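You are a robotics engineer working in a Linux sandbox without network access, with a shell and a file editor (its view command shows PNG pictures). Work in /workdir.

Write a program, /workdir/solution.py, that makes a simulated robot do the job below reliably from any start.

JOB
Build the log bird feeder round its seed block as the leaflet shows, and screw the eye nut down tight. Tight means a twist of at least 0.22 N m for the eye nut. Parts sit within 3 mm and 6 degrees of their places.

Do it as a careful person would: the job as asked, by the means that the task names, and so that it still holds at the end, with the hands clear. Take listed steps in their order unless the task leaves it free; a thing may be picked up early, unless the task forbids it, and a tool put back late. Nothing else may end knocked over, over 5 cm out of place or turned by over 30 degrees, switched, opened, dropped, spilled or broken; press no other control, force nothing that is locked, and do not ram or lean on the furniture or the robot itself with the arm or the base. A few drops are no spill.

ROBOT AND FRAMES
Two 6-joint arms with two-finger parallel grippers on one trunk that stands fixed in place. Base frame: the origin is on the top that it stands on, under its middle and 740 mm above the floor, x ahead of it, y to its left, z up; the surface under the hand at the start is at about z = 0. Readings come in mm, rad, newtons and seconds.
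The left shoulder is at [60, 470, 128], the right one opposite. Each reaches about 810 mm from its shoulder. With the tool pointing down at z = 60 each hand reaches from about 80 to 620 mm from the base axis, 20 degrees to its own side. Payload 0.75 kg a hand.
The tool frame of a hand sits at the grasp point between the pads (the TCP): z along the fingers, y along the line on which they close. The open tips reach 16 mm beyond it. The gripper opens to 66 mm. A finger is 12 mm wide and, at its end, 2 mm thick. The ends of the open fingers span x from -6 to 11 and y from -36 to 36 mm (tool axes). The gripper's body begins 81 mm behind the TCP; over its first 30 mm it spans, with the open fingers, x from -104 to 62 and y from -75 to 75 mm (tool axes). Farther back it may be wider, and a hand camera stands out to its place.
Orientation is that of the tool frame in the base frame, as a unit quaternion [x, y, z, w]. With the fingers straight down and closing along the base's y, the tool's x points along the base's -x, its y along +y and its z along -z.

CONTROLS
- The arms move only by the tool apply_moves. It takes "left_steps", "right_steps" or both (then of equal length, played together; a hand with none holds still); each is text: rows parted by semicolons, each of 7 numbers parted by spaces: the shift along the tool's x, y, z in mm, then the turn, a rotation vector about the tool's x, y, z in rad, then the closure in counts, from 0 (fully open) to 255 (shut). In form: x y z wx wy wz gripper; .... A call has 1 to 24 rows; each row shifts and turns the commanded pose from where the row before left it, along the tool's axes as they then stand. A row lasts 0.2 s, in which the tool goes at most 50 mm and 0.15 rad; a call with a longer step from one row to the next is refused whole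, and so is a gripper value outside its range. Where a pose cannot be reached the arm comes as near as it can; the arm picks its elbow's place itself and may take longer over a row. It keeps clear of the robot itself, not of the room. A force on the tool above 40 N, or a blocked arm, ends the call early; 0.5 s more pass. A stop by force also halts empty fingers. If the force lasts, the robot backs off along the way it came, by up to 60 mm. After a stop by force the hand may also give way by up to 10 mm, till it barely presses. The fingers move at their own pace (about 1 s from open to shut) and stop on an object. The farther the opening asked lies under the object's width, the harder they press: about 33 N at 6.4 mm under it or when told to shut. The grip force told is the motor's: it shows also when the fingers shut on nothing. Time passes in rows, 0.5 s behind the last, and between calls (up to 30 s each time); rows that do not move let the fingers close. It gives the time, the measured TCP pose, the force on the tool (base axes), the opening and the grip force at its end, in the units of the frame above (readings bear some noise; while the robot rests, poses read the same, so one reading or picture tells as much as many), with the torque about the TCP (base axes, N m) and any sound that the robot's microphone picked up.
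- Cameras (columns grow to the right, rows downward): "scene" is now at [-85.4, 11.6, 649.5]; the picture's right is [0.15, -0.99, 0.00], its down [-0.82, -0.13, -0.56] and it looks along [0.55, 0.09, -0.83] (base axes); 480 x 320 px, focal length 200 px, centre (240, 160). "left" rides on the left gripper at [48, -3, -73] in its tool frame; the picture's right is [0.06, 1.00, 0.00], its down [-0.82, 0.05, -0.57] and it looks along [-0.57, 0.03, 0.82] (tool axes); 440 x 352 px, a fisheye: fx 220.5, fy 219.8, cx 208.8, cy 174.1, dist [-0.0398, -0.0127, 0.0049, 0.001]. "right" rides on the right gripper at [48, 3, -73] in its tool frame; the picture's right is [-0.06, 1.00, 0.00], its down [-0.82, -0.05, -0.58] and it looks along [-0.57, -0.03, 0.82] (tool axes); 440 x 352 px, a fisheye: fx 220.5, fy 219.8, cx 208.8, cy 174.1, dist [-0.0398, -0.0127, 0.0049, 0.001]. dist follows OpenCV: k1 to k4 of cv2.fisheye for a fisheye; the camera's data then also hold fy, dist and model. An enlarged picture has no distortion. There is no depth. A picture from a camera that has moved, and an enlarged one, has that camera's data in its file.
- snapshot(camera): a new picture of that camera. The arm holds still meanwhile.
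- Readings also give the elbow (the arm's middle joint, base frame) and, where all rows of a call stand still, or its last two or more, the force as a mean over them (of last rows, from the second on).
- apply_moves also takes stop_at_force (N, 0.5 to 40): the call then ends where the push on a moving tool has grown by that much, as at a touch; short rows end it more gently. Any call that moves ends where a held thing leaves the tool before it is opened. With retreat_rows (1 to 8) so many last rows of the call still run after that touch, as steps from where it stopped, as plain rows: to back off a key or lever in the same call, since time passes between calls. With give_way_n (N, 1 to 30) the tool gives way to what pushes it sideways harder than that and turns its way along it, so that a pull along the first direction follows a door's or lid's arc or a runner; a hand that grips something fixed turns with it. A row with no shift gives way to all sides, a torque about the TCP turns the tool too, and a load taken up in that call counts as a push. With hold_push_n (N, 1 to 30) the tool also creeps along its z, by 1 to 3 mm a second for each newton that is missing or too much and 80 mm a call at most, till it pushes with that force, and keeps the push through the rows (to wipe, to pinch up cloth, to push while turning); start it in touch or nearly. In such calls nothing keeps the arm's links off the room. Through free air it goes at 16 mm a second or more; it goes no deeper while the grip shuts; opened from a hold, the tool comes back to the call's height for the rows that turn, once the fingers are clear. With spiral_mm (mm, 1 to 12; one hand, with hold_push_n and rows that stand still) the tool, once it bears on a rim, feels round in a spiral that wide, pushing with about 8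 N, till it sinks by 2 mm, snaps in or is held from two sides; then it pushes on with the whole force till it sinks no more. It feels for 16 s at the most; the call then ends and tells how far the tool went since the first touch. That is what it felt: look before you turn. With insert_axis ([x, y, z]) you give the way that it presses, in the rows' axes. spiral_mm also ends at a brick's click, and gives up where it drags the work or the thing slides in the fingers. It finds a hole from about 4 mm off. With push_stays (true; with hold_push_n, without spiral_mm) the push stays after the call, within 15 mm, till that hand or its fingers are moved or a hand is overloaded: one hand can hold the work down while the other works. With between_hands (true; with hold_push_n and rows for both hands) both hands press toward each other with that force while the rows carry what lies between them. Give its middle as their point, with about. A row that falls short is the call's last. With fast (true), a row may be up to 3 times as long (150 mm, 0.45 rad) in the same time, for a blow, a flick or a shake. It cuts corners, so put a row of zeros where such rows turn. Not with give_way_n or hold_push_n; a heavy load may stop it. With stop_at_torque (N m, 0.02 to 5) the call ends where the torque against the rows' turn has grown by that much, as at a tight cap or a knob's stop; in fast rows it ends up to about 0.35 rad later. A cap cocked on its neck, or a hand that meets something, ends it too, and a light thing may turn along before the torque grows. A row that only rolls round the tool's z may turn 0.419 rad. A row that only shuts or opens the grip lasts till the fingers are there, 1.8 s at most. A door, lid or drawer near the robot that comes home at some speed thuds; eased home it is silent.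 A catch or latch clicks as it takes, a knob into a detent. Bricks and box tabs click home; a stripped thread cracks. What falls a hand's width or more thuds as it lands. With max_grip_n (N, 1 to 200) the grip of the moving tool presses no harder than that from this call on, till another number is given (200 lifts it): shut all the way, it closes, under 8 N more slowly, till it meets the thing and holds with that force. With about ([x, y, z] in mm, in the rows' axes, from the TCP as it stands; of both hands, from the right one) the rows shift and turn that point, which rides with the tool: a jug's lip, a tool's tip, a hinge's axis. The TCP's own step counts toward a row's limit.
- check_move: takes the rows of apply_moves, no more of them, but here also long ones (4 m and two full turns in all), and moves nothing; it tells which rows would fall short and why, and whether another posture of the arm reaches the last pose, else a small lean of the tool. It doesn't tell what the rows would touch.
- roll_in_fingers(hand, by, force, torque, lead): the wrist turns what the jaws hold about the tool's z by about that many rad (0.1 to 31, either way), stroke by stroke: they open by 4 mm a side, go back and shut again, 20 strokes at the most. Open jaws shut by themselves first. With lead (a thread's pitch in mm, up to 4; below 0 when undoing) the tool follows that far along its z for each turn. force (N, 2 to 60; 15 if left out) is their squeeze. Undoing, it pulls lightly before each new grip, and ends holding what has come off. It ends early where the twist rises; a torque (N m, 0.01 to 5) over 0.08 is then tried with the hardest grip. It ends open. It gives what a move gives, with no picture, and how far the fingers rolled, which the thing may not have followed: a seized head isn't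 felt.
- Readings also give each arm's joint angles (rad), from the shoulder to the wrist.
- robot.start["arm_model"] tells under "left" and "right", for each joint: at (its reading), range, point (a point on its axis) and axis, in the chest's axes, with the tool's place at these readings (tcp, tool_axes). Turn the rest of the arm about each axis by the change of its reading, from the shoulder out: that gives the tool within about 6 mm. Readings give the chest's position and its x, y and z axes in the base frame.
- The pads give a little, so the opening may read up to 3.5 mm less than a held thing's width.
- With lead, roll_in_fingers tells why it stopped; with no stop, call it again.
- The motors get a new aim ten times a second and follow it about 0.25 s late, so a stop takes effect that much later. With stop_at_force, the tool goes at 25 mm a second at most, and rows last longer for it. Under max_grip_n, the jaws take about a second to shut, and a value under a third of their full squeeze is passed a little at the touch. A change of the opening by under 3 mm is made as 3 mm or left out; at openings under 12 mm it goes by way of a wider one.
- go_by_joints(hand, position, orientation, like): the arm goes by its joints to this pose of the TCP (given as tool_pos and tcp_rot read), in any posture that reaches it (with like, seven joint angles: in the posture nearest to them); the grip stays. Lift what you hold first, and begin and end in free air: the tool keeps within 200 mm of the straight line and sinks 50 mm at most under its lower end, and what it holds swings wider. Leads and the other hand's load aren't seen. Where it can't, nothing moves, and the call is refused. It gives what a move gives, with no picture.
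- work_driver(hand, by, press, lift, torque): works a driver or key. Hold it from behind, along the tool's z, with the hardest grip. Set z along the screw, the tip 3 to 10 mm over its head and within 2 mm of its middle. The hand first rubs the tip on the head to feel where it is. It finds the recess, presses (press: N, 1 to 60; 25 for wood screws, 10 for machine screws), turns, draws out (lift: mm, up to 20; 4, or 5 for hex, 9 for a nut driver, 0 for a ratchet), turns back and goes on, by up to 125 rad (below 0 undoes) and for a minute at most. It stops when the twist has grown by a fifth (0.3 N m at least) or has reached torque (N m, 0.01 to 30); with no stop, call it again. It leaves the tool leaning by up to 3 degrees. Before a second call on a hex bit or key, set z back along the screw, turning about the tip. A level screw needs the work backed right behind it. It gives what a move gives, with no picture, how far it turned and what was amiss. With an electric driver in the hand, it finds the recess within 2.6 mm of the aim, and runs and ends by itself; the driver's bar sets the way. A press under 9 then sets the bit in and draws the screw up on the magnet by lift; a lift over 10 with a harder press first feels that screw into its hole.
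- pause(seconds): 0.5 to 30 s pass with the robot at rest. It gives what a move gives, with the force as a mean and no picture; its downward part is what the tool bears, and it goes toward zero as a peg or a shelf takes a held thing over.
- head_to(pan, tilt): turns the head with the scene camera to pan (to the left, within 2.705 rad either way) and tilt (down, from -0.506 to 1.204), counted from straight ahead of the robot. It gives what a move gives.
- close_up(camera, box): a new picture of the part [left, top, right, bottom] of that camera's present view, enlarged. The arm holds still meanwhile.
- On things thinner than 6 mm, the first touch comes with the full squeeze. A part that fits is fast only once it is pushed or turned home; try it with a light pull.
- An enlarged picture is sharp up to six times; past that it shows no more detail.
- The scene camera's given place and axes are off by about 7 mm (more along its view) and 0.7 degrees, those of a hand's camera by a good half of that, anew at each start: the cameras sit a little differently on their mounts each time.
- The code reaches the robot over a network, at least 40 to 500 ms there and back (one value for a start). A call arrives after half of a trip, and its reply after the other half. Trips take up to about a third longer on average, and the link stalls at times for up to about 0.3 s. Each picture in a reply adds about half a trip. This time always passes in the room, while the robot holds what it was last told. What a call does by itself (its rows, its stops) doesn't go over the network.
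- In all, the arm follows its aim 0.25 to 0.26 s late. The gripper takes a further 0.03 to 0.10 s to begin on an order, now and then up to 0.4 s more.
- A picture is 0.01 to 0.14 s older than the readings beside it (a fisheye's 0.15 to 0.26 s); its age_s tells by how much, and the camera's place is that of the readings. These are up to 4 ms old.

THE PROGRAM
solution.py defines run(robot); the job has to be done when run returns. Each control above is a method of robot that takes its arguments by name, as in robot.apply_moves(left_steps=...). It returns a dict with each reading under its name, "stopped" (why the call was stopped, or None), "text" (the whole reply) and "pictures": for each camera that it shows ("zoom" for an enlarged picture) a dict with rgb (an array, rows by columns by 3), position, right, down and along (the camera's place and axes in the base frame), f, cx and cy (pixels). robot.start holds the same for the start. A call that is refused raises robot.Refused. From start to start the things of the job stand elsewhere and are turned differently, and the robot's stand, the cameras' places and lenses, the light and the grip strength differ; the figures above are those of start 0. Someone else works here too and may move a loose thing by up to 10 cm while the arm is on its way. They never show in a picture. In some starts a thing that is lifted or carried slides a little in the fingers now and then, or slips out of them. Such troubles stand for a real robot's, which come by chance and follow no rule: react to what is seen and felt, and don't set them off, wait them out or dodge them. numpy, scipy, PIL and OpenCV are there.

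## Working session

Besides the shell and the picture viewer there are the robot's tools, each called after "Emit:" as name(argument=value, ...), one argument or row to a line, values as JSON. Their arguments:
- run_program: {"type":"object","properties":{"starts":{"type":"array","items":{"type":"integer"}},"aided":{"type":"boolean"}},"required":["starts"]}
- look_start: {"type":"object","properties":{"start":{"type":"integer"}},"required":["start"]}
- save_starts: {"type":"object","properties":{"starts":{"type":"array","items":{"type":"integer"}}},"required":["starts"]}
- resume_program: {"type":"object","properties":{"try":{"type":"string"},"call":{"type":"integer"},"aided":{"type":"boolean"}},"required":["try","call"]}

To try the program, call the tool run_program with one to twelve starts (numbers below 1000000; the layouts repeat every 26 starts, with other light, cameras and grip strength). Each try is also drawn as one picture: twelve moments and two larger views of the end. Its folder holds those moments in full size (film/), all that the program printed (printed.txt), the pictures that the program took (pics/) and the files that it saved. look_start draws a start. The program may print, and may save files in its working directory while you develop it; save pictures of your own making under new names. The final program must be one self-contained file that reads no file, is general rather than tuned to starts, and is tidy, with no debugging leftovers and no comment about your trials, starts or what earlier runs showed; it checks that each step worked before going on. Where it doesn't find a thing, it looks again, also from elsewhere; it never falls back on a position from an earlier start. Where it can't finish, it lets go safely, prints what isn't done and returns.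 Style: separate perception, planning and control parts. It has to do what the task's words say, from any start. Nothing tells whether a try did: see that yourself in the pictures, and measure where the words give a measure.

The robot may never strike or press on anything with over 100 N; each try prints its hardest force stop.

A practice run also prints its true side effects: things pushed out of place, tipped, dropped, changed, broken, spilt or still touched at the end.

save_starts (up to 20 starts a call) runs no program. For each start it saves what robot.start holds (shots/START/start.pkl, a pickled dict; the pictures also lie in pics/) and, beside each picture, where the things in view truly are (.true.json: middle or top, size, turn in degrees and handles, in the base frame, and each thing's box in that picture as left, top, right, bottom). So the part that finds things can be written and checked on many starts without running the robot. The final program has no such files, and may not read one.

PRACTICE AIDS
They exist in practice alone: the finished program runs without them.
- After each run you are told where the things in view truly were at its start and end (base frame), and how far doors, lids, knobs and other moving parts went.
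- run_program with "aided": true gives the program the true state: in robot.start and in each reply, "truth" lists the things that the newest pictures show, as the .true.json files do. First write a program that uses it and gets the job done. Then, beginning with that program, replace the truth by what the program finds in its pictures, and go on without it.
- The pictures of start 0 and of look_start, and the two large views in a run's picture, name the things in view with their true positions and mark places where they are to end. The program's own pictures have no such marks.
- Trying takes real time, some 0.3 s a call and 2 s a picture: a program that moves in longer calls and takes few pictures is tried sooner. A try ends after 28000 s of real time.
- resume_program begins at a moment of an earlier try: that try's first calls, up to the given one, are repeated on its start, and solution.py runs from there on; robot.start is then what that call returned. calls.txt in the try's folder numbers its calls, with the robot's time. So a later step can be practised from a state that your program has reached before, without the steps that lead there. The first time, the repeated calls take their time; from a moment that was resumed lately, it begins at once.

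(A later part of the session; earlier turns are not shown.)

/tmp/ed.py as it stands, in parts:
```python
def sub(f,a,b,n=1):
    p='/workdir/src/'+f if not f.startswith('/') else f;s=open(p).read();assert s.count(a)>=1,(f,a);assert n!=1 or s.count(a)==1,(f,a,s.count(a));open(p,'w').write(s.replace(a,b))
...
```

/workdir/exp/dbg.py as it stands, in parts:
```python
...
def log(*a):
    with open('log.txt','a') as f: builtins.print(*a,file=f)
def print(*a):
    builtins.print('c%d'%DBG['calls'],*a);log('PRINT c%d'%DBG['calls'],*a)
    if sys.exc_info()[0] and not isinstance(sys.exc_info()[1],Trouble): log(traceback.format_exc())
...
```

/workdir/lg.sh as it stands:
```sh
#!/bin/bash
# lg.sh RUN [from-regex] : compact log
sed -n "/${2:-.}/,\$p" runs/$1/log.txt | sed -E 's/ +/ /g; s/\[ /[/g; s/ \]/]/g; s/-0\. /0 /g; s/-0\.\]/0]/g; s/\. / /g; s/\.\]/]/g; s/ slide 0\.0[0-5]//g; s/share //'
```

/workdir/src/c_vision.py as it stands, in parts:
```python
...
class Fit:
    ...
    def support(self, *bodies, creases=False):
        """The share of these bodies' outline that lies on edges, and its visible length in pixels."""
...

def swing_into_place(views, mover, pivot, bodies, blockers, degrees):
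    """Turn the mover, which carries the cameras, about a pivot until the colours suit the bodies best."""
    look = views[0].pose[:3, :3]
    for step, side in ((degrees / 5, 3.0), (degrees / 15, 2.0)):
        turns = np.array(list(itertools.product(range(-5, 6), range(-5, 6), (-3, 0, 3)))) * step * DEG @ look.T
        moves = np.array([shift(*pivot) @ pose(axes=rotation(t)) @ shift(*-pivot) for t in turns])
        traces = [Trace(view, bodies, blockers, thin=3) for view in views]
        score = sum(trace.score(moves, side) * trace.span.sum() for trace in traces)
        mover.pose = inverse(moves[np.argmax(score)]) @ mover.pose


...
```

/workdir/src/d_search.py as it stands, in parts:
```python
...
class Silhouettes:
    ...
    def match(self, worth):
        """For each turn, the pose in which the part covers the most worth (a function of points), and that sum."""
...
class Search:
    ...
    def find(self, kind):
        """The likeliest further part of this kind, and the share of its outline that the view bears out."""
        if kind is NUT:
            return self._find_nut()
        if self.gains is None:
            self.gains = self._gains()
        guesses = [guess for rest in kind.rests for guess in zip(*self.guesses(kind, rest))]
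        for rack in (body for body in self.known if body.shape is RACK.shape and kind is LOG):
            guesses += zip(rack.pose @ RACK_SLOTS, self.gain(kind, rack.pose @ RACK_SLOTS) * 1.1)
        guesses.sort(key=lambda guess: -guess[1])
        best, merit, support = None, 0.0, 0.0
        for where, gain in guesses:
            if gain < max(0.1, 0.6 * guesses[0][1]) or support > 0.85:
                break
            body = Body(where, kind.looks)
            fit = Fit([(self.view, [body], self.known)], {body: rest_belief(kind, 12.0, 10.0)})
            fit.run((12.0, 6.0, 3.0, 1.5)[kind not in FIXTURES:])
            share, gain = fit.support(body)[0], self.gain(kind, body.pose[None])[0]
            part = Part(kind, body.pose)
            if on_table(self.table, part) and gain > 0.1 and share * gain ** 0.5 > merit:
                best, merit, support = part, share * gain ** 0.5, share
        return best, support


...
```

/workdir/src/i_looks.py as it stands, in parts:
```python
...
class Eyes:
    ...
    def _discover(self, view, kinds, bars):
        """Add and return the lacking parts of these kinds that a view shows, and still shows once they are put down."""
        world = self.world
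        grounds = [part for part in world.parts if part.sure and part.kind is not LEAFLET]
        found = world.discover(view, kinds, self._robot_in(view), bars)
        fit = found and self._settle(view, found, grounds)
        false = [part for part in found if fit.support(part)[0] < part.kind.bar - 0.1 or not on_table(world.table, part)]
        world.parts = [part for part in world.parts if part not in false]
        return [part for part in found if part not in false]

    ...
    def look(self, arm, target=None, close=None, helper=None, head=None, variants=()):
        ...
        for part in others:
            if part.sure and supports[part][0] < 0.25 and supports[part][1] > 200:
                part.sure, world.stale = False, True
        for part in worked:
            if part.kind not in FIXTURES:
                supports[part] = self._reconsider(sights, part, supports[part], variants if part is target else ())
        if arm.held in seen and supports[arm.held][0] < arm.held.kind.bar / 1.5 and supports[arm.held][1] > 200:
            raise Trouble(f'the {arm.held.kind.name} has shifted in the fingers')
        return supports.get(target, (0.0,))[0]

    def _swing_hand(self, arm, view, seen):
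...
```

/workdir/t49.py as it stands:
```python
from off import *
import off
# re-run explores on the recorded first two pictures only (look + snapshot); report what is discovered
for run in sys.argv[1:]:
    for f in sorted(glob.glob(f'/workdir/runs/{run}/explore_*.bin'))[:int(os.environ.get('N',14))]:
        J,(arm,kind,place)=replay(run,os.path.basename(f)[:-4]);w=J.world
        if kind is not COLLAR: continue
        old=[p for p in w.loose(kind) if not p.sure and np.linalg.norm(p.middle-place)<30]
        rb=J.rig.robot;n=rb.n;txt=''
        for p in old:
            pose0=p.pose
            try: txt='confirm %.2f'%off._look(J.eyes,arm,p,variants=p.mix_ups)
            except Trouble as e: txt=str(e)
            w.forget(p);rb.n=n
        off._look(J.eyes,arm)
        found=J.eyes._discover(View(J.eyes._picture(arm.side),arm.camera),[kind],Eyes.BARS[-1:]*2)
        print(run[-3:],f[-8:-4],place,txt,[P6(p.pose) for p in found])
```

```bash
cd /workdir && python3 - <<'E'
import sys;sys.path.insert(0,'/tmp')
from ed import *
sub('c_vision.py','''def swing_into_place(''','''def weighed(support, least=70.0):
    """The share of an outline that lies on edges, made less where under so many pixels of it are in sight."""
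    share, length = support
    return share * min(length / least, 1)


def swing_into_place(''')
sub('d_search.py','share, gain = fit.support(body)[0], self.gain','share, gain = weighed(fit.support(body)), self.gain')
sub('i_looks.py','if fit.support(part)[0] < part.kind.bar - 0.1 or','if weighed(fit.support(part)) < part.kind.bar - 0.1 or')
sub('i_looks.py','''        return supports.get(target, (0.0,))[0]
''','''        return weighed(supports.get(target, (0.0, 0.0)), 250.0 if close else 100.0)
''')
E
QUIET=1 N=16 python3 t49.py 044_start104 044_start101 | cut -c1-120; python3 - <<'E'
import re,glob
# visible lengths of targets in past looks
for name in ('close','plain'): pass
L=[]
for f in glob.glob('/workdir/runs/044_*/log.txt'):
    for l in open(f):
        m=re.match(r'  L(\d+) c\d+ . share \S+ (\S+)/(\d+)',l)
        if m and ' tgt ' in l and 'held' not in l and float(m[2])>0.45 and int(m[3])<260: L.append((f[-11:-8],m[1],m[2],m[3]))
print(L)
E
```

```text
104 0511 [574.6 240.5  15.1] confirm 0.48 []
104 0516 [ 464.9 -264.    15.2] confirm 0.05 []
104 0521 [395.2 185.2   4.5] confirm 0.00 [array([577. , 240.9,  10.5, 168.5,  -0.5,  -0.5])]
104 0526 [468.  -73.6  15.2] confirm 0.19 []
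104 0537 [574.5 240.1  15.2] confirm 0.61 []
104 0542 [468.  -73.6  20. ]  []
104 0547 [ 400. -100.   20.]  []
104 0552 [455.5  31.6  22.7] confirm 0.00 []
104 0557 [463.9 -75.6   4.5] confirm 0.08 []
104 0561 [400.1 -13.7  26.1] confirm 0.00 []
104 0566 [482.3  -9.9  15.2] confirm 0.00 []
104 0571 [ 600. -100.   20.]  []
104 0576 [384.6 -11.1  22.7] confirm 0.00 []
104 0581 [400. 100.  20.]  []
101 0690 [620.8 325.9  15.1] confirm 0.95 [array([ 623.9,  326.9,   10.5, -103.2,    0.3,    0. ])]
101 0725 [449.7  63.8  11.8] confirm 0.00 [array([ 582.1,  115.7,    0.7, -109.4,   -0.4,    0.2])]
101 0736 [455.2  71.8  11.8] confirm 0.00 []
101 0741 [449.7  63.8  20. ]  []
101 0745 [549.3 130.2   4.5] confirm 0.34 []
101 0750 [400. 100.  20.]  []
101 0755 [459.2  56.    4.5] confirm 0.00 [array([582.2, 118.1,   0.7, 160.4,   0.3,   0.3])]
101 0760 [438.8 -13.2  11.8] confirm 0.03 []
101 0766 [775.1 125.9   4.5] confirm 0.25 []
101 0770 [600. 100.  20.]  [array([548.7, 130.6,  10.8, 113.2,   0.2,   0.1])]
101 0774 [548.7 130.7  15.3] confirm 0.70 [array([548.9, 131.1,  12.4, -39.9,  -0.4,   0.3])]
101 0779 [482.4  21.6  15.2] confirm 0.01 []
101 0784 [ 400. -100.   20.]  []
101 0789 [559.7 107.7  22.7] confirm 0.47 [array([547.7, 132.7,  12.3,  61.5,  -0.2,   0.8])]
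[('t91', '17', '0.59', '255'), ('110', '110', '0.82', '49'), ('107', '110', '0.87', '186')]
```

```bash
cd /workdir && ./lg.sh 044_start91 'stage 2 try 1' | cut -c1-200 | sed -E 's/hand \[[^]]*\]//' | head -24; cat t32.py | head -30; cat layouts.py | head -40
```

```text
CP 560 stage 2 try 1 t 844 real 1245
explore collar [581.1 303.5 15.1] left [582.4 305.9 78 -100.1 0.1 179.8]
 L101 c566 l 0.81/643  fl [0 0 0] 
 L102 c569 l 0.79/1134 0.74/377  tgt [0.1 1.9 -5.4 5.2 -1 0.2] fl [0 0 0] Terr [-0.1 0.3 -9.7] yaw 73 tilt 177/0 BEST [0 0.4 -1.3 2.3 -0.1 0] 0.79
 -> [(array([580.6, 303.5, 12.5, 160.6, -0.1, 177.4]), np.True_)]
PRINT c569 Trouble: no hand can take the collar
CP 569 stage 2 try 2 t 862 real 1267
survey c 570
rack[498,-216,0,180,0,0] | loor[477,51,1,93,0,0] | flet[328,-12,0,-4,0,0] | tray[493,326,0,-2,0,0] | nut?[598,393,15,-89,18,23] | llar?[581,304,13,161,0,177]
explore collar [580.6 303.7 8] left [573.8 288.3 57.8 -120.8 15 178.4]
 L103 c579 l 0.75/597  fl [0 0 0] 
 L104 c582 l 0.83/1127 0.86/459  tgt [-0.4 -0.5 1 -0.1 0.1 -1.8] fl [0 0 0] Terr [0 -0.1 -1.8] yaw -6 tilt 0/0 BEST [0 0 0 0 0 -1] 0.87
 -> [(array([580.5, 303.3, 11.6, -98.3, 0.1, 0]), np.True_)]
perch [580.5 303.3 11.6 -98.3 0.1 0]
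 L105 c586 l 0.83/1201 0.75/381  tgt [0.2 0.6 0 -0.2 -0.2 0] fl [0 0 0] Terr [0.2 0.5 -1.7] yaw -6 tilt 0/0
 grip left 26.9 3.7
 L106 c593 l 0.83/1200 0.82/1026 0.86/143  held [0.2 -1.2 1 -1.1 0.2 -0.2] tgt [0 0.4 0 0 0 0] fl [0 0.6 -0.1]
take collar cost 2.6 left [492.9 235.2 18.2 0 0 0] [491.5 243.4 29.4 -80 -30 180] w 27.0
 L107 c602 l 0.74/1832 0.67/385  tgt [-0.3 0.6 0.6 0.1 -0.1 0] fl [0.8 0.3 -0.3] Terr [-1.9 0.7 -1.4] yaw -53 tilt 0/0
 grip left 26.3 12.7
 L108 c614 l 0.71/4862 0.90/165  held [1 -0.2 0.4 0 0.3 0] fl [-0.4 -0.7 0.3] Terr [-1 1.7 0.7] yaw -54 tilt 1/1
 L109 c617 l 0.72/2552 0.82/121 0.76/311  held [0.1 0.1 -0.3 0 0.1 0] tgt [-1 1.4 0 0 0 0] fl [-1 1.4 0] Terr [0 0 -0.1] yaw 0 tilt 0/0 slide 0.06[-0.1 0 4.7 -1.5 -11
 L110 c619 l 0.71/2534 0.78/114 0.78/311  held [0 0 0 -0.1 0 0] tgt [0 -0.8 0 0 0 -0.1] fl [0 -0.8 -0.1] Terr [0 0 -0.1] yaw 0 tilt 0/0
 sighted [('roof', array([-1.6, -1 , 190 , 90 , -0.4, 0.7]))]
import mock,dev
from mock import *
def built(n,steps):
    J=make(n);w=J.world
    for kind,seats in STEPS[:steps]:
        for s in seats:
            p=w.loose(kind)[0];p.parent,p.local,p.sure=w.floor,s,True
    return J
if __name__=='__main__':
  for n in map(int,sys.argv[1:]):
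    J=built(n,10);w=J.world;nut=w.of(NUT)[0];print('layout',n,w.floor.position[:2])
    for room in (True,):
        sp=Space([b for b in J.hands.obstacles() if b is not nut and (room or b is not w.room)])
        tools=np.array([half@grasp((0,0,RING_Z),pitch,flip,12) for half in spins(2) for pitch in range(45,76,5) for flip in (0,180)])
        at=(np.array([pose(nut.position)@turn(Z,-a) for a in range(0,180,6)])[:,None]@tools).reshape(-1,4,4)
        for arm in J.rig.arms:
            c=stance_costs(arm.link,np.array([at,at@shift(z=-BACK_OFF)]),22.,sp).reshape(30,-1).min(axis=1)
            print(' ',room,arm.side[0],''.join('.' if not np.isfinite(x) else str(min(int(x),9)) for x in c))
"""approximate true worlds of the 26 layouts, for offline planner tests"""
from dev import *
def truth(s):
    T={}
    for c in ['scene','left','right']:
        for t in json.load(open(f'/workdir/shots/{s}/pics/000_{c}.true.json'))['things']: T[(t['name'],tuple(t['centre']))]=t
    return list(T.values())
NAMED={'feeder floor':FLOOR,'notched log':LOG,'gable':GABLE,'seed block':SEED_BLOCK,'feeder roof':ROOF,'copper collar':COLLAR,'eye nut':NUT}
def from_truth(t):
    k=NAMED[t['name']];s=k.shape
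    R=turn(Z,t['yaw']+(90 if k is ROOF else 0))@turn(X,0 if k is ROOF else t['tilt'])
    return Part(k,shift(*t['centre'])@R@shift(*(-(s.low+s.high)/2)))
def layout(s):
    B=[from_truth(t) for t in truth(s) if t['name'] in NAMED]
    logs=[b for b in B if b.kind is LOG and b.position[2]>20]
    c=(np.min([b.position for b in logs],0)+np.max([b.position for b in logs],0))/2;yaw=wrapped(heading(logs[0].pose[:3,0])-90,180)
    B.append(Part(RACK,shift(c[0],c[1])@turn(Z,yaw)))
    g=min([b for b in B if b.kind is GABLE],key=lambda b:b.position[1])
    B.append(Part(PARTS_TRAY,shift(*g.position[:2])@turn(Z,wrapped(heading(g.pose[:3,0]),180))@shift(45,132)))
    B.append(Part(LEAFLET,shift(285,0)))
    return B
_st=pickle.load(open('/workdir/shots/1/start.pkl','rb'))
LINK={h:Linkage(_st['arm_model'][h],_st['chest position']) for h in ('left','right')}
```

```bash
cd /workdir && ls && wc -l src/*.py
```

```text
build.py
calls.py
dev.py
dimfit.py
exp
found.pkl
groups.pkl
groups2.pkl
groups3.pkl
kin.py
layouts.py
lg.sh
m.png
m0.png
m1.png
m2.png
mock.py
mockall.sh
mont.py
nutset.pkl
nutset.py
off.py
pics
recs.pkl
rep.py
runs
shots
solution.py
src
src_041
src_042
src_044
src_ctx5
src_ctx7
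start0
summ.py
t1.py
t10.py
t11.py
t12.py
t13.py
t14.py
t15.py
t16.py
t17.py
t18.py
t19.py
t2.py
t20.py
t21.py
t22.py
t23.py
t24.py
t25.py
t26.py
t27.py
t28.py
t29.py
t3.py
t30.py
t31.py
t32.py
t33.py
t34.py
t35.py
t36.py
t37.py
t38.py
t39.py
t4.py
t40.py
t44.py
t45.py
t46.py
t47.py
t48.py
t49.py
t5.py
t6.py
t7.py
t8.py
t9.py
   271 src/a_geometry.py
   159 src/b_shapes.py
   133 src/b_tkinds.py
   391 src/c_vision.py
   321 src/d_search.py
    68 src/f_kinematics.py
   474 src/g_planning.py
   310 src/h_control.py
   252 src/i_looks.py
   326 src/j_hands.py
   215 src/k_job.py
  2920 total
```

```bash
cd /workdir && cat src/k_job.py
```

```text
# ======================================================================================
# The job
# ======================================================================================

class Job:
    """Works through the leaflet's steps by what is known of the world, and recovers from troubles."""

    TRIES, STROKES = 12, 70

    def __init__(self, robot):
        self.rig, self.world = Rig(robot), World()
        self.eyes = Eyes(self.rig, self.world)
        self.hands = Hands(self.rig, self.world, self.eyes)
        self.tries, self.relaid = collections.Counter(), collections.Counter()
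        self.upset, self.tight_strokes = False, 0

    def stage(self):
        """How many seats are still empty."""
        return sum(len(seats) for _, seats in self.world.open_steps())

    def holder(self):
        return next((arm for arm in self.rig.arms if arm.held), None)

    def done(self):
        """The nut is tight down on the collar; if it stands higher, it has to feel tight twice."""
        if self.stage() or not self.tight_strokes:
            return False
        return self.tight_strokes > 1 or self.world.of(NUT)[0].local[2, 3] < NUT_DOWN + 3

    def work(self):
        while not self.done() and self.tries[self.stage()] < (self.TRIES if self.stage() else self.STROKES):
            self.tries[self.stage()] += 1
            self.attempt(self.advance)

    def attempt(self, action, *arguments):
        """Do something; a trouble is told and noted, for the next round to deal with."""
        try:
            action(*arguments)
        except (Trouble, ValueError) as trouble:
            print(f'Trouble: {trouble}')
            self.upset = True
            if isinstance(trouble, Slip) and trouble.arm.held:
                self.hands.lose(trouble.arm)

    def advance(self):
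        """Put the next part in its place, or give the nut a stroke."""
        world = self.world
        if world.floor is None:
            self.begin()
        if self.upset:
            self.recover()
        if world.stale:
            self.survey()
        while not self.holder() and not all(part.sure for part in world.feeder()):
            self.check(next(part for part in world.feeder() if not part.sure))
        if not self.stage():
            self.tight_strokes = self.tight_strokes + 1 if self.hands.stroke(world.of(NUT)[0]) else 0
            return
        kind, seats = world.open_steps()[0]
        if self.holder() and (self.holder().held.kind is not kind or self.tries[self.stage()] % 3 == 0):
            self.set_aside(self.holder())
        seat = max(seats, key=lambda seat: self.planner(kind, seat).hardness) if len(seats) > 1 else seats[0]
        self.deliver(self.holder() or self.fetch(kind, seat), seat)

    def begin(self):
        """Raise both hands out of the head camera's view, set up the cameras and find the parts."""
        for arm in self.rig.arms:
            if not arm.aim_known:
                arm.follow((arm.joints - 0.22 * np.eye(6)[1])[None], free=False)
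                arm.renew_aim(self.hands.rest_pose(arm))
            self.eyes.calibrate_hand(arm)
        self.eyes.first_survey()
        for arm in self.rig.arms:
            side = np.sign(arm.link.shoulder[1])
            arm.travel(tool_at((400, side * 300, 230), -10, -side * 30), self.hands.space(arm))
            self.eyes.look(arm)

    def recover(self):
        """Get the hands clear. What they may have disturbed has to be looked at again."""
        world = self.world
        if not self.holder() and any(np.linalg.norm((arm.hand.position - world.floor.position)[:2]) < 150 for arm in self.rig.arms):
            world.doubt_top()
        self.upset, world.stale = False, True
        for arm in sorted(self.rig.arms, key=lambda arm: bool(arm.held)):
            self.hands.withdraw(arm)

    def survey(self):
        for arm in sorted(self.rig.arms, key=lambda arm: bool(arm.held)):
            self.hands.park(arm)
        self.eyes.survey()

    def check(self, part):
        """Look at a part of the feeder from a few sides. If it lies askew it is laid again; if it has gone it is sought."""
        findings = []
        while len(findings) < 3 and not part.sure:
            arm = self.hands.view(part.middle, near(part.kind), part)
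            findings.append(self.eyes.judge(arm, part) if arm else (0.4, part.local))
        share, found = max(findings, key=lambda finding: finding[0])
        if share < min(part.kind.bar + 0.08, 0.4) and not part.sure:
            self.world.forget(part)
            self.world.doubt_top()
        elif not part.sure and part.kind is not NUT and self.relaid[self.stage()] < 2:
            self.relaid[self.stage()] += 1
            part.parent, part.local = None, self.world.floor.pose @ found
        part.sure = True

    def locate(self, kind):
        """Look about till a loose part of this kind is known, and all such have been seen well."""
        world, places, surveyed = self.world, search_places(self.world, kind), False
        for _ in range(30):
            doubtful = [part for part in world.loose(kind) if not part.sure]
            if doubtful:
                self.explore(kind, doubtful[0].middle, near(kind), doubtful[0])
            elif world.loose(kind):
                return
            elif not surveyed:
                self.survey()
                surveyed = True
            elif places:
                self.explore(kind, places.pop(0), 210.0)
        raise Trouble(f'no {kind.name} is to be found')

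    def explore(self, kind, place, distance, part=None):
        arm = self.hands.view(place, distance, part)
        if arm:
            self.eyes.explore(arm, kind, place)
        elif part:
            self.world.forget(part)

    def planner(self, kind, seat):
        retry = max(self.tries[self.stage()] - 1, 0)
        return Planner(self.rig.arms, self.hands.obstacles(), kind, self.world.floor.pose @ seat, retry)

    def fetch(self, kind, seat):
        """Take up a part for this seat, first one that lies on the feeder; return the arm."""
        world = self.world
        self.locate(kind)
        parts = [part for part in world.loose(kind) if np.linalg.norm((part.middle - world.floor.position)[:2]) < 80]
        parts = parts or world.loose(kind)
        if kind is COLLAR and parts[0].pose[2, 2] > 0.9 and parts[0].position[2] < RAIL_TOP - 3:
            self.hands.perch(parts[0])
        planner = self.planner(kind, seat)
        grip = planner.taking(parts) or planner.lifting(parts)
        if grip is None:
            parts[0].sure = False
            if self.tries[self.stage()] > 1:
                self.make_room(parts[0])
            raise Trouble(f'no hand can take the {kind.name}')
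        self.hands.take(grip)
        return grip.arm

    def make_room(self, part):
        """Move the nearest of the loose parts round this one to somewhere else."""
        def gap(other):
            return other.shape.distance(carry(inverse(other.pose) @ part.pose, part.kind.dots)).min()

        for other in sorted((other for other in self.world.loose() if other is not part and gap(other) < 80), key=gap):
            grip = self.planner(other.kind, inverse(self.world.floor.pose) @ other.pose).lifting([other])
            if grip:
                self.hands.take(grip)
                self.set_aside(grip.arm, avoid=[elbow_room(part)])
                return

    def deliver(self, arm, seat):
        """Seat the held part, handing it over first where that helps; if it cannot be seated as it is held, lay it down."""
        kind = arm.held.kind
        planner = self.planner(kind, seat)
        cost, place = planner.held_seating(arm)
        if cost > planner.HAND_OVER + planner.hardness:
            meeting = planner.meeting(arm, inverse(arm.held.local)[None], np.array([arm.width]), np.zeros(1))
            if meeting and meeting[2].cost < cost:
                self.hands.hand_over(arm, *meeting[1:])
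                arm = meeting[2].arm
                cost, place = planner.held_seating(arm)
        if not np.isfinite(cost):
            self.set_aside(arm, planner)
            return
        self.hands.park(self.rig.other(arm))
        put = self.hands.start_nut if kind is NUT else self.hands.lay if kind.mouth is None else self.hands.thread
        put(arm, seat @ inverse(planner.seat) @ place)

    def set_aside(self, arm, planner=None, avoid=()):
        """Lay the held part down; given a planner, if possible so that there is a way from there to its seat."""
        kind = arm.held.kind
        for rests in (kind.lyings, hanging_poses(arm)):
            places = resting_places(arm, rests, self.world.table, [*self.hands.obstacles(), *avoid], self.hands.random)
            if len(places):
                break
        else:
            raise Trouble(f'there is no place to lay the {kind.name} down')
        self.hands.park(self.rig.other(arm))
        useful = (place for place in places if planner and planner.taking([Part(kind, place)]))
        self.hands.put_down(arm, next(useful, places[0]))

    def finish(self):
        """Lay down what is still held, take the hands clear and tell how things stand."""
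        for arm in self.rig.arms if self.world.floor else ():
            self.attempt(self.hands.withdraw, arm)
            for _ in range(3):
                if arm.held:
                    self.attempt(self.set_aside, arm)
            self.attempt(self.hands.park, arm)
        lacking = [f'{len(seats)} x {kind.name}' for kind, seats in self.world.open_steps()]
        if lacking:
            print('Not done. Still to be put in place: ' + ', '.join(lacking) + '; then the eye nut has to be tightened.')
        else:
            print('The feeder is built and the eye nut is tight.' if self.done() else 'Not done: the eye nut is not tight.')


def run(robot):
    job = Job(robot)
    try:
        job.work()
    finally:
        job.finish()
```

```bash
cd /workdir && cat src/j_hands.py
```

```text
# ======================================================================================
# Control: handling the parts
# ======================================================================================

HARDEST = 200.0
TIGHT = 0.3


class Hands:
    """What the hands do with the parts, each step guided and checked by looks or by feel."""

    def __init__(self, rig, world, eyes):
        self.rig, self.world, self.eyes = rig, world, eyes
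        self.gauges = {arm: TwistGauge() for arm in rig.arms}
        self.random = np.random.default_rng(0)

    def obstacles(self):
        """The surroundings, and the parts that no hand holds."""
        held = [arm.held for arm in self.rig.arms]
        return [body for body in (self.world.room, *self.world.parts) if body not in held]

    def space(self, arm):
        other = self.rig.other(arm)
        return Space(self.obstacles() + other.bodies + [other.held] * bool(other.held))

    @staticmethod
    def rest_pose(arm):
        return tool_at((300, np.sign(arm.link.shoulder[1]) * 480, 290))

    def park(self, arm):
        if apart(arm.hand.pose, self.rest_pose(arm))[0] > 40:
            arm.travel(self.rest_pose(arm), self.space(arm))

    def back_off(self, arm):
        arm.glide(arm.hand.pose @ shift(z=-BACK_OFF))

    def withdraw(self, arm):
        """Draw a hand straight out from among things: upward if it holds a part, else backward."""
        if arm.held and arm.held.kind is NUT and apart(arm.held.pose, self.world.floor.pose @ shift(z=ROD_TOP))[0] < 6:
            self.leave_if_caught(arm)
        space = self.space(arm)
        if not arm.held and arm.closure == SHUT:
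            arm.spread(arm.opening + 12)
        for _ in range(10 if arm.held else 2):
            goal = shift(z=25) @ arm.hand.pose if arm.held else arm.hand.pose @ shift(z=-20)
            posture, cost = strain(arm.link, goal)
            now, then = clearance(arm.link, np.array([arm.joints, posture]), arm.opening, space, arm.load())
            if now > (6 if arm.held else 15) or then < min(now - 3, 0) or not np.isfinite(cost) or jumps([arm.joints, posture]):
                return
            arm.glide(goal, pace=8.0, free=False)

    def view(self, place, distance, part=None):
        """Bring an empty hand's camera so near to a place, where perhaps a part lies; return the arm."""
        blockers = [body for body in self.obstacles() if body is not part]
        plan = plan_view(self.rig.arms, place, distance, Space(self.obstacles()), blockers, self.random)
        if plan is None:
            return None
        arm, goal = plan
        self.park(self.rig.other(arm))
        arm.travel(goal, self.space(arm))
        arm.spread(FULL_OPENING)
        return arm

    def approach(self, arm, station, **sights):
        """Go to a station near things; where the hand's place there is in doubt, look from farther back first."""
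        for back in (130.0, 70.0):
            doubt = arm.drift.doubt(arm.drift.posture(station))
            if np.sqrt(np.trace(doubt[:3, :3])) > back / 14:
                stops = [station @ shift(z=-back), shift(z=back / 2) @ station @ shift(z=-back / 2), shift(z=back) @ station]
                costs = stance_costs(arm.link, np.array([stops]), arm.opening, self.space(arm))
                if np.isfinite(costs.min()):
                    arm.travel(stops[np.argmin(costs)], self.space(arm))
                    self.eyes.look(arm, **sights)
        arm.travel(station, self.space(arm))

    def close_on(self, grip, helper=None, sink=0.0, force=None):
        """Bring the fingers round a part, guided by the hand's camera, and close them."""
        arm, part, tool = grip.arm, grip.part, grip.tool
        part.sure = False
        arm.spread(grip.width + (10 if helper else 12))
        self.approach(arm, part.pose @ tool @ shift(z=-BACK_OFF), helper=helper)
        for _ in range(3):
            close = (part.middle, 45.0) if part.kind in (COLLAR, NUT) else None
            if self.eyes.look(arm, part, close=close, helper=helper) < part.kind.bar:
                raise Trouble(f'the {part.kind.name} is not where it was')
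            station = part.pose @ tool @ shift(z=-BACK_OFF)
            distance, angle = apart(station, arm.hand.pose)
            if distance < 7 and angle < 5:
                break
            arm.travel(station, self.space(arm))
        arm.glide(part.pose @ tool @ shift(z=-14), within=2.0)
        arm.glide(part.pose @ tool, within=1.3)
        if sink:
            arm.glide(shift(z=-sink) @ part.pose @ tool, pace=4.0, free=False)
        arm.squeeze(force or part.kind.squeeze)
        if abs(arm.opening + 1.5 - grip.width) > 4:
            raise Trouble(f'the fingers have not closed on the {part.kind.name}')
        part.attach(arm.hand)
        arm.held, arm.width, part.sure = part, grip.width, True

    def take(self, grip):
        arm = grip.arm
        self.park(self.rig.other(arm))
        self.close_on(grip, sink=3.0 * (grip.part.kind is COLLAR and grip.part.pose[2, 2] > 0))
        arm.glide(shift(z=25) @ arm.hand.pose)
        self.withdraw(arm)

    def leave(self, arm, parent, local, room):
        """Let go of the held part, which then has this pose, opening by so much; and back off."""
        part = arm.held
        part.parent, part.local = parent, local
        arm.let_go(room)
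        self.back_off(arm)
        return part

    def put_down(self, arm, place):
        """Lay the held part on a level top, in this pose."""
        place_in_air = shift(z=arm.held.kind.drop) @ place
        self.approach(arm, shift(z=25) @ place_in_air @ inverse(arm.held.local))
        with contextlib.suppress(Trouble):
            self.eyes.look(arm)
        arm.glide(shift(z=-3) @ place_in_air @ inverse(arm.held.local), pace=5.0, free=False)
        arm.held.sure = False
        self.leave(arm, None, place, 10)

    def pinch(self, grip):
        """Lift the collar by its cone, which slides out of a firm grip; a light one holds it, if not every time."""
        arm, collar = grip.arm, grip.part
        for _ in range(8):
            self.close_on(grip, sink=4.0, force=4.0)
            stood = collar.pose
            with contextlib.suppress(Slip):
                arm.glide(shift(z=13) @ arm.hand.pose, pace=3.0, free=False)
                if arm.opening > 24:
                    return
                arm.glide(stood @ inverse(collar.local), pace=3.0, free=False)
            collar.parent, collar.local, arm.held = None, stood, None
        raise Trouble('the collar slides out of the fingers')

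    def perch(self, collar):
        """Set the collar on a rail that is narrower than it, so that the fingers can reach past its rim."""
        plan = plan_perch(self.rig.arms, collar, rail_spots(self.world), Space(self.obstacles()))
        if plan is None:
            raise Trouble('there is no way to take the collar to a rail')
        grip, place = plan
        arm = grip.arm
        self.park(self.rig.other(arm))
        self.pinch(grip)
        arm.travel(shift(z=13) @ place @ inverse(collar.local), self.space(arm), pace=12.0)
        rail = min(self.world.of(PARTS_TRAY, RACK), key=lambda part: apart(part.pose, place)[0])
        place = inverse(rail.pose) @ place
        self.eyes.look(arm, rail)
        arm.glide(shift(z=3) @ rail.pose @ place @ inverse(collar.local), pace=4.0, within=1.2)
        self.leave(arm, None, pose((*collar.position[:2], RAIL_TOP)), 12)

    def hand_over(self, giver, place, grip):
        """Hold the part at this place in the air, and have the other hand take it."""
        self.park(grip.arm)
        giver.travel(place @ inverse(giver.held.local), self.space(giver))
        self.eyes.look(giver)
        self.close_on(grip._replace(part=giver.held), giver)
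        giver.let_go(10)
        self.back_off(giver)
        self.park(giver)

    def lose(self, arm):
        """Note that the held part has slipped: perhaps onto its seat, else to somewhere else."""
        part, arm.held, floor = arm.held, None, self.world.floor
        kind, seats = self.world.open_steps()[0]
        below = [seat for seat in seats if np.linalg.norm((part.pose - floor.pose @ seat)[:2, 3]) < 10]
        if below and kind is part.kind:
            part.parent, part.local, part.sure = floor, below[0], False
        else:
            self.world.forget(part)

    def hover(self, arm, seat, height):
        return shift(z=height) @ self.world.floor.pose @ seat @ inverse(arm.held.local)

    def misfit(self, arm, seat, marks):
        """How far the marks of the held part are from their places."""
        return carry(arm.held.pose, marks) - carry(self.world.floor.pose @ seat, marks)

    def align(self, arm, seat, height, marks, within, **sights):
        """Look and correct, till the marks of the held part are within so many mm of straight above their places."""
        for _ in range(5):
            self.eyes.look(arm, **sights)
            error = self.misfit(arm, seat, marks)
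            if np.linalg.norm(error[:, :2], axis=1).max() < within and np.abs(error[:, 2] - height).max() < 2.0:
                return
            arm.settle(self.hover(arm, seat, height), 0.7 * within, carry(arm.held.local, marks))

    def release(self, arm, seat, helper=None):
        """Leave the held part on its seat, and see whether it sits right."""
        arm.held.sure = False
        self.eyes.judge(helper or arm, self.leave(arm, self.world.floor, seat, 7))

    def lay(self, arm, seat):
        """Lay the held log or gable into the notches, and press it home before letting go."""
        marks = [(-NOTCH_AT, 0, 0), (NOTCH_AT, 0, 0)]
        self.approach(arm, self.hover(arm, seat, 25))
        self.eyes.look(arm)
        for _ in range(3):
            arm.glide(self.hover(arm, seat, 8))
            self.align(arm, seat, 8, marks, 1.2)
            arm.glide(self.hover(arm, seat, 0), pace=3.0, free=False)
            arm.bear_down(10.0)
            arm.bear_down(0.0)
            if self.misfit(arm, seat, marks)[:, 2].mean() < 1.2:
                break
        self.release(arm, seat)

    def watch(self, arm, seat):
        """Bring the other hand's camera to where it sees the held part come down on its seat; return that arm or None."""
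        helper, is_nut = self.rig.other(arm), arm.held.kind is NUT
        seated = [self.hover(arm, seat @ turn(Z, -angle), 0) for angle in np.linspace(0, FIRST_TURN, 3 if is_nut else 1)]
        stations = (arm.hand.pose, *seated, seated[-1] @ shift(z=-BACK_OFF))
        busy = [body for station in stations for body in arm.bodies_at(station, arm.opening)]
        height, distance = (ROD_TOP + 3, 170.0) if is_nut else (130.0, 260.0)
        space, place = Space([*self.obstacles(), *busy, arm.held]), carry(self.world.floor.pose, height * Z)
        plan = plan_view([helper], place, distance, space, busy, self.random, 62.0, is_nut * unit(place - arm.camera.position))
        if plan:
            helper.travel(plan[1], self.space(helper))
            helper.spread(FULL_OPENING)
        return plan and helper

    def sight_rod(self, arm, above, rod, helper):
        """From beside a station above it, look past the held part at the tip of the rod."""
        aside = np.maximum(arm.camera.pose[:3, 1], (-1, -1, 0))
        stations = np.array([shift(*(aside * distance)) @ above for distance in (25, 15, 0)])
        arm.glide(stations[np.argmax(np.isfinite(stance_costs(arm.link, stations[None], arm.opening, self.space(arm))))])
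        for _ in range(2):
            self.eyes.look(arm, self.world.floor, close=(rod - 5 * Z, 35.0), helper=helper)

    def entries(self, arm, seat, depth):
        """Set the held part's hole on the tip of the rod and lower it by about so much, again and again.

        Each time, this yields the sights that guide it: for the roof and the nut, the other hand
        watches. After two misses the aim is varied in a widening spiral.
        """
        kind, floor = arm.held.kind, self.world.floor
        top, mouth, rod = entry_height(kind, seat), [kind.mouth * Z], carry(floor.pose, ROD_TOP * Z)
        self.approach(arm, self.hover(arm, seat, top + 15))
        helper = self.watch(arm, seat) if kind in (ROOF, NUT) else None
        self.eyes.look(arm, helper=helper, head=(rod - 90 * Z, 150.0))
        close = {ROOF: (rod - 80 * Z, 125.0), COLLAR: (rod, 40.0), NUT: (rod + 8 * Z, 40.0)}.get(kind)
        sights = dict(helper=helper, head=(rod - 20 * Z, 110.0), close=close)
        reach = rod - arm.link.shoulder
        lead = -3 * reach * (1, 1, 0) * reach[2] / (reach[:2] @ reach[:2])
        for attempt in range(8):
            if attempt and not np.isfinite(strain(arm.link, self.hover(arm, seat, top))[1]):
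                break
            if kind in (COLLAR, NUT) and attempt % 3 == 0:
                self.sight_rod(arm, self.hover(arm, seat, top + 15), rod, helper)
            scatter = rotation(2.4 * attempt * Z)[0] * (attempt > 1) * (0.6 + 0.2 * attempt)
            aim = shift(*((lead + scatter) @ floor.pose[:3, :3])) @ seat
            arm.glide(self.hover(arm, aim, top + 3))
            self.align(arm, aim, top + 3, mouth, 0.5, **sights)
            arm.dip(self.misfit(arm, seat, mouth)[0, 2] - top + depth + 3)
            yield sights
        raise Trouble(f'the {kind.name} does not go over the rod')

    def thread(self, arm, seat):
        """Lower the held part down the rod onto its seat."""
        kind, top = arm.held.kind, entry_height(arm.held.kind, seat)
        for sights in self.entries(arm, seat, 6.0):
            self.eyes.look(arm, **sights)
            error = self.misfit(arm, seat, [kind.mouth * Z])[0]
            if error[2] < top - 3 and np.linalg.norm(error[:2]) < 5:
                break
            arm.dip(error[2] - top - 5)
        for height in np.linspace(top, 12, int(top / 50) + 1)[1:]:
            arm.glide(self.hover(arm, seat, height), pace=10.0, free=False)
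            self.eyes.look(arm)
        arm.glide(self.hover(arm, seat, kind.drop), pace=4.0, free=False)
        self.release(arm, seat, sights['helper'])

    def start_nut(self, arm, seat):
        """Set the nut on the rod and give it its first turn, till the thread has caught."""
        angles = np.arange(0, 2 * FIRST_TURN + 1, 3)
        for _ in self.entries(arm, seat, 2.0):
            arc = np.array([self.hover(arm, seat @ turn(Z, -angle), -5) for angle in angles])
            costs = turning_costs(arm.link, arc[:, None], arm.width + 15, self.space(arm))[:, 0]
            arm.trace(arc[np.logical_and.accumulate((angles <= FIRST_TURN) | np.isfinite(costs))], free=False)
            if self.leave_if_caught(arm):
                return

    def leave_if_caught(self, arm):
        """Pull lightly at the held nut, and leave it on the rod if it does not come up; tell whether it is left."""
        height = arm.held.position[2]
        arm.dip(-14.0)
        if arm.held.position[2] < height + 4.5:
            arm.dip(0.0)
            self.leave_nut(arm, ROD_TOP - 2)
        return not arm.held

    def leave_nut(self, arm, height):
        floor = self.world.floor
        angle = heading((inverse(floor.pose) @ arm.held.pose)[:3, 0])
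        self.leave(arm, floor, shift(z=height) @ turn(Z, angle), 15)

    def stroke(self, nut):
        """Turn the nut on by one hand's stroke, bearing down so that the feeder stays; tell whether it is tight."""
        plan = plan_stroke(self.rig.arms, nut, Space([body for body in self.obstacles() if body is not nut]))
        if plan is None:
            raise Trouble('no hand reaches the eye nut')
        grip, span = plan
        arm, gauge = grip.arm, self.gauges[grip.arm]
        self.park(self.rig.other(arm))
        self.close_on(grip, force=HARDEST)
        start, axis, height = arm.hand.pose, pose(nut.position), (inverse(self.world.floor.pose) @ nut.pose)[2, 3]
        angle, twists = 0.0, [0.0, 0.0]
        try:
            while angle < span and min(twists[-2:]) < TIGHT:
                loaded = twists[-1] > TIGHT / 2
                step = (span - angle) / np.ceil((span - angle) / (12 if loaded else 26))
                arm.bear_down(30.0 if loaded else 20.0)
                arc = [axis @ turn(Z, -angle - part) @ inverse(axis) @ start for part in np.linspace(0, step, 8)[1:]]
                arm.trace(arc, pace=30.0, free=False)
                angle = round(angle + step, 3)
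                twists.append(gauge.twist(arm.hand.pose, arm.torque))
            arm.bear_down(0.0)
        finally:
            self.leave_nut(arm, height - angle / 360)
        return min(twists[-2:]) >= TIGHT
```

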